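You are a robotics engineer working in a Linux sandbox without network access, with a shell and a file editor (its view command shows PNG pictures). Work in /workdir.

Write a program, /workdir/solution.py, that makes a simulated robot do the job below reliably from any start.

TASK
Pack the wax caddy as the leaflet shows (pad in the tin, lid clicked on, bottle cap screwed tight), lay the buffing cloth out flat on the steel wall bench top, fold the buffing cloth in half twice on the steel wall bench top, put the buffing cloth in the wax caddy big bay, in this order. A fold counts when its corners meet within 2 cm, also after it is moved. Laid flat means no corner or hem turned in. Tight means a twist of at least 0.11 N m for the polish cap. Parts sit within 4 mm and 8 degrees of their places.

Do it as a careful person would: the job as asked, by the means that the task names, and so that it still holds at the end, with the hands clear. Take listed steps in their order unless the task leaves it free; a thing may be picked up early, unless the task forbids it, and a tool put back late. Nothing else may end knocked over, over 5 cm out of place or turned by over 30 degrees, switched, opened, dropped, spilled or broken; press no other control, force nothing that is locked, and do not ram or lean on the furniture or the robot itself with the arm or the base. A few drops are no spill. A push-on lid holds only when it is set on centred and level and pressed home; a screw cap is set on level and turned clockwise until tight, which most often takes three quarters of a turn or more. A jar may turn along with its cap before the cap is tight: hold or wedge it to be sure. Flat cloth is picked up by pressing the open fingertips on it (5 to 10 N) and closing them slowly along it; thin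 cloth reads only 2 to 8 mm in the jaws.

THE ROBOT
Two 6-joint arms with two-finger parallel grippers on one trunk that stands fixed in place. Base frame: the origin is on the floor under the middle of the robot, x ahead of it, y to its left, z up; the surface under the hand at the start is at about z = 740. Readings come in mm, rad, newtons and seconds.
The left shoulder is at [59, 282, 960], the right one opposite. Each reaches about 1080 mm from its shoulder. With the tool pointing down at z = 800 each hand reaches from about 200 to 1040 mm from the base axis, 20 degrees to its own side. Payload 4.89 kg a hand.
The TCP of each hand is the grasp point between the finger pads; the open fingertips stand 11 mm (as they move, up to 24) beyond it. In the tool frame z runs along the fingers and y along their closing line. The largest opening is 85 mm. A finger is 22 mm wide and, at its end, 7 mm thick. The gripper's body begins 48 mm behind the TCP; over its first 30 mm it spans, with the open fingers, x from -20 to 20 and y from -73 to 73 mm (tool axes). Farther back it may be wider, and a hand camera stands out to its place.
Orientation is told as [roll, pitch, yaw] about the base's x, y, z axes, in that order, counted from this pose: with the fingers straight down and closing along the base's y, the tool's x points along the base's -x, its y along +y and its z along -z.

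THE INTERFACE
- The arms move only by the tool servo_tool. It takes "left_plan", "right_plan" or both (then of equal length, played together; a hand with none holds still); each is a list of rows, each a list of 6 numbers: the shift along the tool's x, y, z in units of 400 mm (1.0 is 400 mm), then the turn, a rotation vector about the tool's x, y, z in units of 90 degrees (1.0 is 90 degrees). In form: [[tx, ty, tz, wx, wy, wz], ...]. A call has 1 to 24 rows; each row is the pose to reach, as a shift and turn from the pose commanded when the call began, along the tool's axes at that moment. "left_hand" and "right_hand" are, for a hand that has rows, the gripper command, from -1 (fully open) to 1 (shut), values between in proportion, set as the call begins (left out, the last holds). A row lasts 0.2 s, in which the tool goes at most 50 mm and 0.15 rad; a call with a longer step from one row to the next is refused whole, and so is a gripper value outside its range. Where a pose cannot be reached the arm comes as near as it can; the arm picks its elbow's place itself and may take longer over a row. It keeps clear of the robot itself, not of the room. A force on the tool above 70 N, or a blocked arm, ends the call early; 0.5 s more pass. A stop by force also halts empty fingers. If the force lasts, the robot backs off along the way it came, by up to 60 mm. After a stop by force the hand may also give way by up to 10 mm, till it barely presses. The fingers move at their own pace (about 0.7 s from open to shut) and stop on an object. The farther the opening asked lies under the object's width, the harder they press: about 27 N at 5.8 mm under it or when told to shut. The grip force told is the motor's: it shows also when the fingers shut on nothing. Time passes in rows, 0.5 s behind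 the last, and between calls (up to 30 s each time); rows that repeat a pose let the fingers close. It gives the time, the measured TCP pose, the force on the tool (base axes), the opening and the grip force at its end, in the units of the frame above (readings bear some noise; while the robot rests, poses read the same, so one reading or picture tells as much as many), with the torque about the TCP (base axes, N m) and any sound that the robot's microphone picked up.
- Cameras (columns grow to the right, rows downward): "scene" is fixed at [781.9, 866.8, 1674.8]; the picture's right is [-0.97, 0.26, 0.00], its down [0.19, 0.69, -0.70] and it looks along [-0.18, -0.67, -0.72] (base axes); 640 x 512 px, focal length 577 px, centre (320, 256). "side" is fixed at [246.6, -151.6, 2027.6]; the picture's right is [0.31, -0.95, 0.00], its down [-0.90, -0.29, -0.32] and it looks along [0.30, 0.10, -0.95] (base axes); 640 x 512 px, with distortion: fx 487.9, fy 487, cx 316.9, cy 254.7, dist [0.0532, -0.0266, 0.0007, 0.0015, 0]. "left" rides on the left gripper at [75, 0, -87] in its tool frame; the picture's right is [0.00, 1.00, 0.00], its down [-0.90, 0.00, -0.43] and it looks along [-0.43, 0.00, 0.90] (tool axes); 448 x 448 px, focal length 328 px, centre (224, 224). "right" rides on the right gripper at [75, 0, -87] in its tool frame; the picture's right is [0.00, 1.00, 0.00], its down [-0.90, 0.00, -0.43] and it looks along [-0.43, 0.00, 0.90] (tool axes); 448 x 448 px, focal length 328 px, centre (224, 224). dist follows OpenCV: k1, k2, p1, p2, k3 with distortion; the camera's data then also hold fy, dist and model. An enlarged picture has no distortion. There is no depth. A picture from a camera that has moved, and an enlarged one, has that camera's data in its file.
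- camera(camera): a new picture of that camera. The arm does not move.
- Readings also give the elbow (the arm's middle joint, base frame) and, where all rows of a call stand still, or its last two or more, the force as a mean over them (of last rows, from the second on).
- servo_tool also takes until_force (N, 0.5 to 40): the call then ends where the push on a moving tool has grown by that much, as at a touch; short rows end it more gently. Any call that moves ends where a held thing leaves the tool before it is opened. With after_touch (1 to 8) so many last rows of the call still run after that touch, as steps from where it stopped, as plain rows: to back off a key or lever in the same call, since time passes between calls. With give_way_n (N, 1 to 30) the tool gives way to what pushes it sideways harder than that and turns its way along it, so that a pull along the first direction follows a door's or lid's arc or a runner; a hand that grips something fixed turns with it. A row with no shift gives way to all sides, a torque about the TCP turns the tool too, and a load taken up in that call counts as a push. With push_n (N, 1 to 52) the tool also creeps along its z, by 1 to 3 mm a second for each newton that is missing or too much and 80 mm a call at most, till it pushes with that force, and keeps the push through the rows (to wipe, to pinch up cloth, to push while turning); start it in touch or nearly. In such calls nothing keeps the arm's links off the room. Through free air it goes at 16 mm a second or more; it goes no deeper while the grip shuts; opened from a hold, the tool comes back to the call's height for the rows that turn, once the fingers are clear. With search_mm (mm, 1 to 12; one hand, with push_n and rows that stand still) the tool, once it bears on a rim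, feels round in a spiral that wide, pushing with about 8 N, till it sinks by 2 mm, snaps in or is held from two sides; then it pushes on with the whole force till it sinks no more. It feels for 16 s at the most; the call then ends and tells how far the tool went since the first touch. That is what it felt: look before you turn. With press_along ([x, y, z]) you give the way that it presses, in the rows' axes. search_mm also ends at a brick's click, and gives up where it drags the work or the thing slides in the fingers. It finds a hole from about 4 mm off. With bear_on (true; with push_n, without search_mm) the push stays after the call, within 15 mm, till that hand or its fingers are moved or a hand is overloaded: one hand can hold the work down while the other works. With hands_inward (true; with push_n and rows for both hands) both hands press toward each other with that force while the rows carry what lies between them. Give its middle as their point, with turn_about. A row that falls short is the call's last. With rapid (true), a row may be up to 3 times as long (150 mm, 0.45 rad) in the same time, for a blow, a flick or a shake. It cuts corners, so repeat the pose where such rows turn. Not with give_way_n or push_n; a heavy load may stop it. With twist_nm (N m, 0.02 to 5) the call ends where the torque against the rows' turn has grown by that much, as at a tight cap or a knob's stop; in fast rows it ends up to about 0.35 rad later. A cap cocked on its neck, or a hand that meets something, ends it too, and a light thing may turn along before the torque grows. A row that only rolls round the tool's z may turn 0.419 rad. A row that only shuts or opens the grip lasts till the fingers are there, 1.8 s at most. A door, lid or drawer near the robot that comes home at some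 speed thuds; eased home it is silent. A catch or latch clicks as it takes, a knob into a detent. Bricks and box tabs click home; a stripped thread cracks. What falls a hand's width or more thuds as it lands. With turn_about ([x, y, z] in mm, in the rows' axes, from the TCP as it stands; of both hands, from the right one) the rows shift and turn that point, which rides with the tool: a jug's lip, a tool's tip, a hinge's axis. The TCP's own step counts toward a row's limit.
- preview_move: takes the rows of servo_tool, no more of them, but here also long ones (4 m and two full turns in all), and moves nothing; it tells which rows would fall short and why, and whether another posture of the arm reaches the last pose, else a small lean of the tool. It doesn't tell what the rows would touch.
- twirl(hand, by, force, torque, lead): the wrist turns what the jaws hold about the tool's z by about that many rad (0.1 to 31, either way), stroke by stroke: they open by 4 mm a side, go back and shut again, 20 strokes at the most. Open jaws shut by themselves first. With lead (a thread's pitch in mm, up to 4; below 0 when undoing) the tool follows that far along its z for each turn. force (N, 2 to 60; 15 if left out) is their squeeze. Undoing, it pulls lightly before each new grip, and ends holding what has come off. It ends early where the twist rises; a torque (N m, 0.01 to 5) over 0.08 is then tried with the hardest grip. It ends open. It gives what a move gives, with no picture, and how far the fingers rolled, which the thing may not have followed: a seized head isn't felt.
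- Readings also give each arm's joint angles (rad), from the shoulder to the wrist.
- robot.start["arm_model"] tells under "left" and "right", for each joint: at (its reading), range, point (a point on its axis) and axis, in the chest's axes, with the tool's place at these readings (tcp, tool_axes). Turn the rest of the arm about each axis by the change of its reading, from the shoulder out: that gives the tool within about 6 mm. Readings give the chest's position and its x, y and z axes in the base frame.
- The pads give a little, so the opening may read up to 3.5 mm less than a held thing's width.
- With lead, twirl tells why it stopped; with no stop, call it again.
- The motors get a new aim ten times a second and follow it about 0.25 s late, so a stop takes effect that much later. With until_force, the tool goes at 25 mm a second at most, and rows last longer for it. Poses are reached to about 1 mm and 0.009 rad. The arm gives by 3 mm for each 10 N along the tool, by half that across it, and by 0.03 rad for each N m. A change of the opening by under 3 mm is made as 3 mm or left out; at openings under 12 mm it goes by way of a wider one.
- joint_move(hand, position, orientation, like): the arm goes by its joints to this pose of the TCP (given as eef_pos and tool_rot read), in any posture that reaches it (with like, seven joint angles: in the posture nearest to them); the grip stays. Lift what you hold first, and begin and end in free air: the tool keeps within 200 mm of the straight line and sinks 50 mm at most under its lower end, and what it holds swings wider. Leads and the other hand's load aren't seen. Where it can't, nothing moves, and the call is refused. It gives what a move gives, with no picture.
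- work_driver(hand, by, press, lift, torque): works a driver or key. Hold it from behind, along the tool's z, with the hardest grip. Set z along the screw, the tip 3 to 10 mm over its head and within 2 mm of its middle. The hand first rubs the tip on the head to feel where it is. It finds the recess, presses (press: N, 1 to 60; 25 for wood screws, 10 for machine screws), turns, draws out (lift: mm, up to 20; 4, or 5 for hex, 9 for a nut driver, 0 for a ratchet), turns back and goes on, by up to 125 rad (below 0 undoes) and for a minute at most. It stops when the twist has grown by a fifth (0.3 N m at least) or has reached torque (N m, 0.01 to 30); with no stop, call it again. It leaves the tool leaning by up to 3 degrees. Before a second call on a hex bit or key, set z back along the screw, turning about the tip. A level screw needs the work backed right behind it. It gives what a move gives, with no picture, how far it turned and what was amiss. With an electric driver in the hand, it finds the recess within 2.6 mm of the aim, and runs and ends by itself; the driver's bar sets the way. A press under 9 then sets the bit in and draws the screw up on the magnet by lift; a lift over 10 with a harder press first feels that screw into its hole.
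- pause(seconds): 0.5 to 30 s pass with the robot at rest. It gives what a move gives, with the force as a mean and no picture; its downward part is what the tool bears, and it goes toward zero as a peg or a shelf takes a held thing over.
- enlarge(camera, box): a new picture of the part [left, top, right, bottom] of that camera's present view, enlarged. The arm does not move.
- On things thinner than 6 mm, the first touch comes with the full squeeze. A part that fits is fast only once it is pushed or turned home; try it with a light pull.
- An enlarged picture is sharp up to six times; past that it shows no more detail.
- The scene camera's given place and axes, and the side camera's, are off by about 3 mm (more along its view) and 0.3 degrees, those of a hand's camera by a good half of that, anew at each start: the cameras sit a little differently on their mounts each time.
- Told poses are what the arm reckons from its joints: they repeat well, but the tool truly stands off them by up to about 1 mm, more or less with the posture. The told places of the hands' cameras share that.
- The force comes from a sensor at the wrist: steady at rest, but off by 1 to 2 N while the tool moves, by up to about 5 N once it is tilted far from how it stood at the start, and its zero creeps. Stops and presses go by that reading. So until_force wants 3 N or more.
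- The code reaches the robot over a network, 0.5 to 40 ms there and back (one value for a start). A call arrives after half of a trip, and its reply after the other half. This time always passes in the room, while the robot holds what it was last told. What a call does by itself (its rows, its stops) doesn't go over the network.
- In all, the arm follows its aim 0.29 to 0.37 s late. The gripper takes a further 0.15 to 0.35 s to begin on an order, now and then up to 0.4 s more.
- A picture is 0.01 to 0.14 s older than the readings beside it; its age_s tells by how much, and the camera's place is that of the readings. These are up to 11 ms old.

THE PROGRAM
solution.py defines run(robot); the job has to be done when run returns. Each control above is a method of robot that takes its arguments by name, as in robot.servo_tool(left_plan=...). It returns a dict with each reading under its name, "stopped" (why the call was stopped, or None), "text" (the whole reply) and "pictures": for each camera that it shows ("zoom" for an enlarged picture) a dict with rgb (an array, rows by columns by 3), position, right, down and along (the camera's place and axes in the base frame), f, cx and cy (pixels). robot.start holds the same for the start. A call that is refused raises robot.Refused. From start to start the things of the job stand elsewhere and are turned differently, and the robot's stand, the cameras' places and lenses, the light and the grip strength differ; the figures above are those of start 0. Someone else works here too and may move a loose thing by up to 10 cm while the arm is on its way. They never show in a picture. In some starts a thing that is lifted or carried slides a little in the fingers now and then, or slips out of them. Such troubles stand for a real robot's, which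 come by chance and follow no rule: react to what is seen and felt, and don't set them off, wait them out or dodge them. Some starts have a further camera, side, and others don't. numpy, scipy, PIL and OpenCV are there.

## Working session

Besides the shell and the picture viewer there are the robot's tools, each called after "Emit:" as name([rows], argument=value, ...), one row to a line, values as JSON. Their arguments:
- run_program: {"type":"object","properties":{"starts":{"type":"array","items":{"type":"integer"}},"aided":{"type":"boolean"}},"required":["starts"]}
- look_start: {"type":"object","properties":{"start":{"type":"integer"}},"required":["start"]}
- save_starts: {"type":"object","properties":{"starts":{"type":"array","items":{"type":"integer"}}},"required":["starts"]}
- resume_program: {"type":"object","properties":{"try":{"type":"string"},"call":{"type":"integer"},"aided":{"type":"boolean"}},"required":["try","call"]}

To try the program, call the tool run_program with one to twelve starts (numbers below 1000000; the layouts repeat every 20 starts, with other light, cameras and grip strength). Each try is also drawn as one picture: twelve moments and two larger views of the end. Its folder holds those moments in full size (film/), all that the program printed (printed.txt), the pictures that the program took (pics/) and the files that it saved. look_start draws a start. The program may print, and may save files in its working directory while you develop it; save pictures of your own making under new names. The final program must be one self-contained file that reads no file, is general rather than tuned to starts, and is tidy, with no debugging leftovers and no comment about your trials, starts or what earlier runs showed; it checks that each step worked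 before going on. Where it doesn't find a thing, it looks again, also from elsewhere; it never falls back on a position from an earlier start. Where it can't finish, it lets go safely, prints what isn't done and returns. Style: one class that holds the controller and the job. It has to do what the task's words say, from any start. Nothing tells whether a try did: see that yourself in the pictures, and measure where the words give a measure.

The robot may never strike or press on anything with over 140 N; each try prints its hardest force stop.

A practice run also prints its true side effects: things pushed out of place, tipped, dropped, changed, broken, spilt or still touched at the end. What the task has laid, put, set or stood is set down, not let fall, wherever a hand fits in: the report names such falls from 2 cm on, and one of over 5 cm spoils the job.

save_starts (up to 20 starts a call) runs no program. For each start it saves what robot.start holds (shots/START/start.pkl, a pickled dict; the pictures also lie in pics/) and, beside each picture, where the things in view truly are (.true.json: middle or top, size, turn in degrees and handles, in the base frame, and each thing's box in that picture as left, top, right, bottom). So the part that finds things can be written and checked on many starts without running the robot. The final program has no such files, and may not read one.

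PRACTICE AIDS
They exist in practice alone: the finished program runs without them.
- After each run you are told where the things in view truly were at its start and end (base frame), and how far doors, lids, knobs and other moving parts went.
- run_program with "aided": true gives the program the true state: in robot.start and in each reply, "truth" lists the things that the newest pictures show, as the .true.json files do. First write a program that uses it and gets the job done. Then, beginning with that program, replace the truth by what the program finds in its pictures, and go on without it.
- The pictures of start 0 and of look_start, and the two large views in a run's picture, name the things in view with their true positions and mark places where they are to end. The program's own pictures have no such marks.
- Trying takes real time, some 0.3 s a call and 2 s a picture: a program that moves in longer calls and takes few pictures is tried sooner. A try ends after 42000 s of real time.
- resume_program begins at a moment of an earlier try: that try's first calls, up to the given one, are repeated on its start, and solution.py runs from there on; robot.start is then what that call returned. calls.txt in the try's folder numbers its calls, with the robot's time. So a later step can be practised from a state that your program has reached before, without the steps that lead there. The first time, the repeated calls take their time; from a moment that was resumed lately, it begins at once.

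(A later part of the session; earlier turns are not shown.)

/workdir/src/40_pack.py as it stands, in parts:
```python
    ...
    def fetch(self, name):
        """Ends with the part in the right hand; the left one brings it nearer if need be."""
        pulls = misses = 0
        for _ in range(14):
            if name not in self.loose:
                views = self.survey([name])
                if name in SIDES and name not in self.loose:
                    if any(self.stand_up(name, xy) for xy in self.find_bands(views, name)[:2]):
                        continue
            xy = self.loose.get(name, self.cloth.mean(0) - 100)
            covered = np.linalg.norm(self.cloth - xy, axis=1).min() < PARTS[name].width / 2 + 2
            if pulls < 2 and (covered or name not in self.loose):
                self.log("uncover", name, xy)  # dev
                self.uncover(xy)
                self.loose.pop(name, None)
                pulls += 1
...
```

```bash
cd /workdir && cat src/60_cloth*
```

```text
    # --------------------------------------------------------- handling the cloth

    def leaning(self, xy, z, yaw, forward=(0, 0), lean=0.0):
        """The pose with the shut fingertips at xy and z and the hand leaning forward over them."""
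        turn = Rotation.from_rotvec([-lean * forward[1], lean * forward[0], 0]) * Rotation.from_euler("z", yaw)
        roll, pitch, about = turn.as_euler("xyz")
        return np.array([*([*xy, z] + turn.apply([0, 0, self.tip(0)])), roll, pitch, yaw + self.wrap(about - yaw)])

    def spatula(self, xy, z, yaw, forward, opening):
        """The leaning pose in which the lower of the open fingertips is at xy and z."""
        pose = self.leaning(xy, z, yaw, forward, SLANT)
        _, closing, fingers = self.axes(pose).T
        pose[:3] += np.sign(closing[2]) * closing * opening / 2 + (self.tip(0) - self.tip(opening)) * fingers
        return pose

    def abreast(self, way, width, **options):
        """Moves both hands, so far apart, through steps of (middle, z, turn of their line, yaws to it, lean)."""
        return self.follow(
            {hand: [self.leaning(middle + self.turned([0, SIDE[hand] * width / 2], turn), z, turn + yaws[index], *lean)
                    for middle, z, turn, yaws, *lean in way] for index, hand in enumerate(HANDS)}, **options)

    @staticmethod
    def elbow_room(turn, twists):
        """How near the hands may come to each other when their line is turned so far from the y axis, and they are
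        twisted so far from square to it, which may swing their cameras between them."""
        cameras = np.sin(np.clip(np.multiply(twists, (1, -1)), 0, QUARTER)).sum()
        return 132 + max(70 * np.sin(turn) ** 2, 38 * cameras)

    def awkward(self, hand, xy, yaw):
        """By how much (mm) a hand on the bench there would overreach or crowd what stands near."""
        gap = np.maximum(*self.gaps(self.leaning(xy, TABLE, yaw), 40, self.obstacles("cloth"))).min()
        return (3 * max(0, self.stretch(hand, xy) - REACH - 40) + max(0, 230 - xy[0]) + 3 * max(0, 5 - gap)
                + 200 * max(0, abs(yaw - self.heading(hand, xy)) - 2.8))

    def touch(self, spots, opening, push):
        """Presses the open fingertips on the cloth at {hand: (xy, yaw)}; False if a hand does not get there."""
        grips = dict.fromkeys(spots, opening)
        hover = {hand: self.at(xy, 830, yaw) for hand, (xy, yaw) in spots.items()}
        self.fly({hand: self.detour(hand, pose, 900) for hand, pose in hover.items()}, grips)
        if not self.arrived(hover, 8):
            self.say("blocked")  # dev
            if len(spots) == 2:
                self.follow({hand: [self.pose(hand) + [0, 50 * SIDE[hand], 0, 0, 0, 0]] for hand in HANDS}, step=15)
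            return False
        self.follow({hand: [self.at(xy, TABLE + 4 + self.tip(opening), yaw)] for hand, (xy, yaw) in spots.items()},
                    step=25)
        self.stand(grips, rows=3, push_n=push)
        return True

    def lift_off(self, hands):
        self.follow({hand: [self.raised(hand, 830)] for hand in hands}, step=25)

    def holds_cloth(self, *hands):
        return all(1.3 < self.opening(hand) < 20 for hand in hands)

    def pinch(self, spots, trials, slack=None, thickest=20, opening=PINCH):
        """Pinches the cloth up at the spots, the hands first pushing it together by slack, and tries the hold by
        lifting it to these heights; False, with the hands clear, if one of them has nothing or too much."""
        self.log("spots", {h: (xy.round(), round(float(np.degrees(y)))) for h, (xy, y) in spots.items()})  # dev
        if not self.touch(spots, opening, 7):
            return False
        if slack is not None:
            self.follow({hand: [self.pose(hand) - [*(SIDE[hand] * slack / 2), 0, 0, 0, 0]] for hand in HANDS},
                        step=6, push_n=7)
        self.stand(dict.fromkeys(spots, 0), rows=2, push_n=7)
        self.say("shut", spots)  # dev
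        pressing = {hand: self.pose(hand) for hand in spots}
        for height in trials:
            self.follow({hand: [pose + [0, 0, height, 0, 0, 0]] for hand, pose in pressing.items()}, step=20, hold=2)
            self.say("trial", spots)  # dev
            if not self.holds_cloth(*spots) or max(map(self.opening, spots)) > thickest:
                self.follow({hand: [pose + [0, 0, 3, 0, 0, 0]] for hand, pose in pressing.items()}, step=20)
                self.unpinch(spots, opening)
                return False
        return True

    def unpinch(self, hands, opening=PINCH):
        """Opens the pressing fingertips, which smooths out what they gathered, and lifts them off."""
        self.stand(dict.fromkeys(hands, opening + 6), rows=3, push_n=5)
        self.lift_off(hands)

    # ---------------------------------------------------------------- laying flat

    def trail(self, hand, body):
        """Hangs the cloth from one hand and lays it down by drawing it over the bench; body: where it lay."""
        start = self.pose(hand)

        def plan(forward):
            yaw = start[5] + self.wrap(self.bearing(-forward) - self.bearing(body))
            ends = self.work - 260 * forward, self.work + 230 * forward
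            return 20 * abs(yaw - start[5]) + sum(self.awkward(hand, xy, yaw) for xy in ends), yaw, forward, *ends
        _, yaw, forward, first, last = min(map(plan, DIAGONALS), key=lambda option: option[0])
        self.move(hand, self.raised(hand, 860), *self.detour(hand, self.at(first, 1174, yaw), 1174), step=40, hold=3)
        self.move(hand, *(self.leaning(first + run * forward, TABLE + z, yaw)
                          for run, z in ((140, 375), (268, 300), (365, 195), (420, 120))), step=148, rapid=True)
        self.move(hand, self.leaning(last, TABLE + 35, yaw), self.leaning(last - 20 * forward, TABLE + 3, yaw), step=20)
        self.say("trailed %s" % forward, [hand])  # dev
        self.unpinch([hand])

    def hoist(self, corner, inset, thickest):
        """Shakes the cloth out by one corner; False if that is not caught."""
        holds = [(corner.xy + self.turned([inset, 12 * sense], self.bearing(leg)), self.bearing(leg) + half)
                 for sense, leg in zip((1, -1), corner.legs) for half in (QUARTER, -QUARTER)]
        hand, xy, yaw = min(((hand, xy, self.wrap(yaw)) for hand in HANDS for xy, yaw in holds),
                            key=lambda hold: self.stretch(*hold[:2]) + 10 * self.awkward(*hold) + 10 * abs(hold[2]))
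        self.park(OTHER[hand])
        if not self.pinch({hand: (xy, yaw)}, (25, 60), thickest=thickest):
            return False
        self.trail(hand, corner.inward)
        return True

    def holds_along(self, corners, heights, sense, inset):
        """The holds from which the other hand is reached anticlockwise (sense 1) or clockwise (-1)."""
        holds = []
        for corner in corners:
            onward = corner.legs[sense < 0]
            xy = corner.xy + self.turned([inset, 12 * sense], self.bearing(onward))
            holds.append(Hold(xy, onward, corner.doubt, True))
        for index in range(0, len(self.cloth), 12):
            behind, ahead = self.cloth.take([index - 20 * sense, index + 20 * sense], 0, mode="wrap")
            onward = self.unit(ahead - behind)
            doubt = 3 + self.bulk(heights, index) + (40 - np.linalg.norm(ahead - behind)) / 2
            holds.append(Hold((ahead + behind) / 2 + self.turned(12 * onward, sense * QUARTER), onward, doubt, False))
        return [hold._replace(doubt=hold.doubt + self.overhang(hold) / 3) for hold in holds]

    def overhang(self, hold):
        """By how much (mm) the two open fingertips miss standing well inside the outline."""
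        border = self.cloth.astype(np.float32)
        return sum(max(0, 4 - cv2.pointPolygonTest(border, tuple(hold.xy + finger * hold.onward), True))
                   for finger in (-21, 21))

    @staticmethod
    def repeats(xy, tried):
        """What speaks against a spot near those that were tried in vain."""
        return 1.5 * sum(np.linalg.norm(xy - other) < 30 for other in tried)

    def pairing(self, left, right, tried):
        """How poor two holds are as the ends of one hem, and the hands' spots there."""
        across = left.xy - right.xy
        turn, width = self.wrap(self.bearing(across) - QUARTER), np.linalg.norm(across)
        whole = left.at_corner and right.at_corner
        sure = max(left.doubt, right.doubt) < 2.5
        twists = self.wrap(np.array([self.bearing(left.onward) + QUARTER, self.bearing(right.onward) - QUARTER]) - turn)
        cost = (3 * max(0, abs(turn) - 1.3) + max(0, self.elbow_room(turn, twists) + 22 - width) / 4
                + 3.5 * (width > CLOTH - 45) + (0 if whole else abs(width - 225) / 70))
        spots = {}
        for hand, hold, twist in zip(HANDS, (left, right), twists):
            spots[hand] = hold.xy, turn + twist
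            cost += hold.doubt + (0.8 if sure else 2.2) * abs(twist) + self.repeats(hold.xy, tried)
        return cost, spots

    def best_hem(self, corners, heights, inset, tried):
        """The cost and the spots of the best hold for two hands, and the side (x) on which the cloth lies of them."""
        holds = {sense: self.holds_along(corners, heights, sense, inset) for sense in (1, -1)}
        pairs = [(*self.pairing(left, right, tried), side) for side in (1, -1)
                 for left in holds[side] for right in holds[-side] if left.at_corner or right.at_corner]
        pairs = [(cost + sum(self.awkward(hand, *spot) for hand, spot in spots.items()) / 8, spots, side)
                 for cost, spots, side in sorted(pairs, key=lambda pair: pair[0])[:200]]
        return min(pairs, key=lambda pair: pair[0] + 1.2 * (pair[2] > 0))

    def take_hem(self, spots, thickest):
        """Pinches the cloth at both spots, lifts it and draws it taut; gives the width, or None if it is lost."""
        across = spots["left"][0] - spots["right"][0]
        turn = self.wrap(self.bearing(across) - QUARTER)
        twists = np.array([yaw for _, yaw in spots.values()]) - turn
        room = self.elbow_room(turn, twists)
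        slack = min(PINCH, np.linalg.norm(across) - room)
        if not self.pinch(spots, (25, 70), slack * self.unit(across) if slack > 5 else None, thickest):
            return None
        left, right = (self.pose(hand)[:2] for hand in HANDS)
        middle = (left + right) / 2
        way = [(middle + (self.work - middle) * done, z, turn * (1 - done), twists * (1 - done))
               for done, z in ((0, 1036), (0.33, 1066), (0.67, 1066), (1, 1066))]
        self.abreast(way, max(room, 0.95 * np.linalg.norm(left - right)), step=40)
        self.say("lifted")  # dev
        if self.holds_cloth(*HANDS) and self.pose("left")[2] > 1050:
            self.abreast(way[-1:], 380, step=5, until_force=3)
            width = np.linalg.norm((self.pose("left") - self.pose("right"))[:2]) - 8
            self.say("taut %.0f" % (width + 8))  # dev
            if self.holds_cloth(*HANDS):
                return width
        hand = "left" if self.holds_cloth("left") else "right"
        self.stand({OTHER[hand]: 40})
        self.park(OTHER[hand])
        self.trail(hand, self.work - self.pose(hand)[:2])
        return None

    def spread(self, width, side, style):
        """Lays the hanging cloth down so that it trails behind the held hem on this side (x).

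        A brisk pull makes the lower hem land trailing, a swing before it makes it land flatter, and drawn up over
        the bench's edge it is unrolled from below."""
        def way(*steps):
            return [(self.work + (side * x, 0), TABLE + z, 0, (0, 0)) for x, z in steps]
        if style == "edge":
            edge = self.work[0] - self.caddy["bay"][0] + EDGE
            steps = (-70, 300), (50, 295), (50, 160), (-30, 175), (-130, 220), (-200, 200), (-330, 45)
            self.abreast(way(*((edge + x, z) for x, z in steps)), width, step=30)
        else:
            tall = 0.78 if width > 260 else 1
            steps = {"pull": ((195, 312), (53, 280), (-67, 195), (-132, 115), (-162, 70)),
                     "swing": ((-135, 335), (10, 335), (155, 335), (12, 305), (-98, 208), (-160, 90))}[style]
            first, *rest = way(*((x, z * tall) for x, z in steps))
            self.abreast([first], width, step=35, hold=3)
            self.abreast(rest, width, step=149, rapid=True)
        self.say("drawn")  # dev
        self.abreast(way((-200, 26)), width, step=20)
        self.abreast(way((-192, 1)), width - 16, step=10)
        self.stand(dict.fromkeys(HANDS, 40), rows=3, push_n=5)
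        self.follow({hand: [self.pose(hand) + [0, SIDE[hand] * 28, 0, 0, 0, 0]] for hand in HANDS}, step=6, push_n=5)
        self.lift_off(HANDS)

    def haul(self, side, far=80):
        """Draws the cloth along by its two corners on this side (x), which pulls out its wrinkles."""
        ways = {hand: np.array([side, SIDE[hand]]) for hand in HANDS}
        spots = {hand: (self.cloth[(self.cloth @ way).argmax()] - 20 * way, 0.0) for hand, way in ways.items()}
        room = min(far, min(185 - side * (xy[0] - self.work[0]) for xy, _ in spots.values()))
        apart = np.clip((CLOTH - 36 - np.linalg.norm(spots["left"][0] - spots["right"][0])) / 2, 3, 15)
        if room > 20 and self.touch(spots, 10, 5):
            self.follow({hand: [self.pose(hand) + [side * room, apart * SIDE[hand], 0, 0, 0, 0]] for hand in HANDS},
                        step=12, push_n=5)
            self.lift_off(HANDS)

    def hem_ways(self, corner):
        """The ways along the side hem toward this corner, and from that hem inward."""
        end, side = np.sign(self.turned(corner - self.cloth.mean(0), -self.skew()))
        return self.turned([[end, 0], [0, -side]], self.skew())

    def sound_hem(self, corner):
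        """A point of the side hem that leads to this corner where that hem is not turned in and leaves a hand room
        beside the caddy, or None."""
        along, inward = self.hem_ways(corner)
        for back in (140, 262):
            xy = self.cloth[np.linalg.norm(self.cloth - corner + back * along, axis=1).argmin()]
            if (xy - corner) @ inward < 10 and min(xy[1], corner[1]) > self.caddy["bay"][1] + 205:
                return xy
        return None

    def uncurl(self, corner, hem):
        """Opens a creased corner: one hand lifts the hem beside it, and the other slips a finger under that hem and
        draws its nearly shut jaws along it and over the corner. False if the cloth had to be moved, or was missed."""
        near, far = sorted((corner[0], hem[0]))
        shift = max(0, 335 - near) - max(0, far + 45 - self.leaflet[:, 0].min())
        if abs(shift) > 8:
            self.haul(np.sign(shift), abs(shift) + 15)
            return False
        along, inward = self.hem_ways(corner)
        end, side, turn = np.sign(along[0]), -np.sign(inward[1]), self.skew()
        hand, holder = HANDS if side > 0 else HANDS[::-1]
        yaw, length = turn + side * QUARTER, (corner - hem) @ along
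        self.park(hand)
        if not self.pinch({holder: (hem + 13 * inward, yaw)}, [20]):
            return False
        pressing, held = self.pose(holder) - [0, 0, 17, 0, 0, 0], hem + 12 * inward - 12 * along
        self.move(holder, self.leaning(held, TABLE + 55, yaw, inward, 0.75), step=15)
        self.fly({hand: self.detour(hand, self.at(hem + 30 * along - 150 * inward, 900, turn), 900)}, {hand: 70})
        for run, depth, z, roll, opening, lift in (
                (6, -40, 50, 0.6, 70, 55), (6, -12, 12, 0.6, 70, 55), (6, 24, 12, 0.6, 70, 55),
                (36, 24, 9, 0.2, 44, 50), (52, 25, 8, 0, 12, 32), (66, 26, 8, 0, 5, 20), (88, 26, 8, 0, 5, 14),
                (length - 46, 26, 8, 0, 5, 14), (length - 46, 26, 8, 0, 0, 14), (length + 5, 26, 8, 0, 6, 14)):
            xy = hem + run * along + depth * inward
            poses = {hand: self.spatula(xy, TABLE + z, turn + roll * end * side, -inward, opening),
                     holder: self.leaning(held, TABLE + lift, yaw, inward, 0.75 * min(1, lift / 40))}
            self.follow({name: [pose] for name, pose in poses.items()}, step=20 if depth < 0 else 8,
                        grips={hand: opening})
            if not self.arrived(poses, 9):
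                break
            self.short(poses); self.say("strip %d" % run)  # dev
            if self.PEEK and run > 30 and opening in (44, 5, 6): self.peek("s%d" % run, hand)  # dev
        self.move(hand, self.at(self.pose(hand)[:2] + (0, 110 * side), 900, turn), grip=12, step=30)
        self.park(hand)
        self.move(holder, pressing, step=10)
        self.unpinch([holder])
        return True

    def shake_out(self, heights, tried):
        """Lifts the cloth by its best holds and lays it down anew. Gives the side (x) on which it trails if a whole
        hem was held, 0 after any other hold, and None, with the spots added to tried, if nothing was caught."""
        corners = self.corners(heights)
        if not corners:
            return None
        inset, thickest = (30, 35, 26)[len(tried) // 2 % 3], 20 if tried else TWO_PLIES[1]
        cost, spots, side = self.best_hem(corners, heights, inset, tried)
        corner = min(corners, key=lambda corner: corner.doubt + self.repeats(corner.xy, tried))
        self.log("pair %.1f" % cost, side)  # dev
        if self.share() > 0.6:
            self.vain = 0
        if cost + 2.5 * self.vain > 13 or (cost > 5 and corner.doubt < 1.5 and not self.hung):
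            self.log("HOIST", corner.xy, round(corner.doubt, 1))  # dev
            tried += [corner.xy] * 2
            if not self.hoist(corner, inset, thickest):
                return None
            print("The cloth was shaken out by one corner.")
            self.vain, self.hung = 0, self.hung or corner.doubt < 1.5
            return 0
        self.log("SPREAD")  # dev
        tried += [xy for xy, _ in spots.values()]
        width = self.take_hem(spots, thickest)
        if width is None:
            return None
        whole = 180 < width < 235
        style = ("pull", "swing", "edge" if side < 0 else "swing")[self.lays % 3] if whole else "pull"
        self.log("FLING " + style)  # dev
        self.spread(width, side, style)
        print(f"The cloth was laid down from two holds {width:.0f} mm apart.")
        self.lays += whole
        self.vain += 1
        return side * whole

    def flatten(self, hung):
        """Works the cloth till it is seen to lie flat: shakes it out, hauls it smooth and opens creased corners."""
        around, tried, hauls, uncurls = self.cloth.mean(0), [], [], 4
        self.vain, self.hung = 0 if hung else 6, hung
        for _ in range(ROUNDS):
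            heights = self.view_cloth(around)
            around, tips = self.cloth.mean(0), list(self.tips(heights))
            self.viewed(self.corners(heights))  # dev
            flat, worst = self.lies_flat(tips), max(tips, key=lambda tip: tip.flaw)
            hem = self.sound_hem(worst.xy) if self.share() > 0.82 and worst.flaw > 14 and uncurls else None
            print(f"The cloth lies {self.share():.0%} open.")
            if flat and (worst.flaw < 22 or hem is None):
                return
            if self.share() > 0.72 and (len(hauls) == 2 or hauls and not flat and worst.flaw < 25):
                self.log("HAUL")  # dev
                self.haul(hauls.pop())
            elif hem is not None:
                self.log("UNCURL", worst.xy, hem)  # dev
                hauls = [np.sign(worst.xy[0] - around[0])] if self.uncurl(worst.xy, hem) else []
                uncurls -= 1
            else:
                side, hauls = self.shake_out(heights, tried), []
                if side is not None:
                    around, tried, uncurls = self.work, [], 4
                if side:
                    hauls = [-side, side]
        raise Unfinished("the cloth could not be laid flat")
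```

```bash
cd /workdir && sed -i 's/self.find_bands(views, name)\[:2\]/self.find_bands(views, name)[:3]/' src/40_pack.py && ./mk.sh && awk 'length>120' solution.py; wc -l solution.py; python3 mock2.py | tail -5; python3 mock5.py | tail -8; cp solution.py /tmp/solution_095.py; rm -rf /tmp/src_095; cp -r src /tmp/src_095
```

```text
1581 solution.py
joint7 right 3.25 [623.5, -54.1, 872.3]
On the bench, the folded cloth measures 152 by 152 mm, and its corners lie 0 mm apart.
In the bay, the folded cloth measures 152 by 152 mm, and its corners lie 0 mm apart.
The job is done.
mock ok 302 calls 498 s
joint7 right 3.01 [595.7, -29.5, 820.9]
joint7 right 3.28 [623.5, -32.1, 776.3]
joint7 right 3.28 [623.5, -32.1, 776.3]
joint7 right 3.25 [623.5, -54.1, 872.3]
On the bench, the folded cloth measures 152 by 152 mm, and its corners lie 10 mm apart.
In the bay, the folded cloth measures 152 by 152 mm, and its corners lie 10 mm apart.
The job is done.
mock ok 366 calls 600 s
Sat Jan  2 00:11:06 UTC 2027
```

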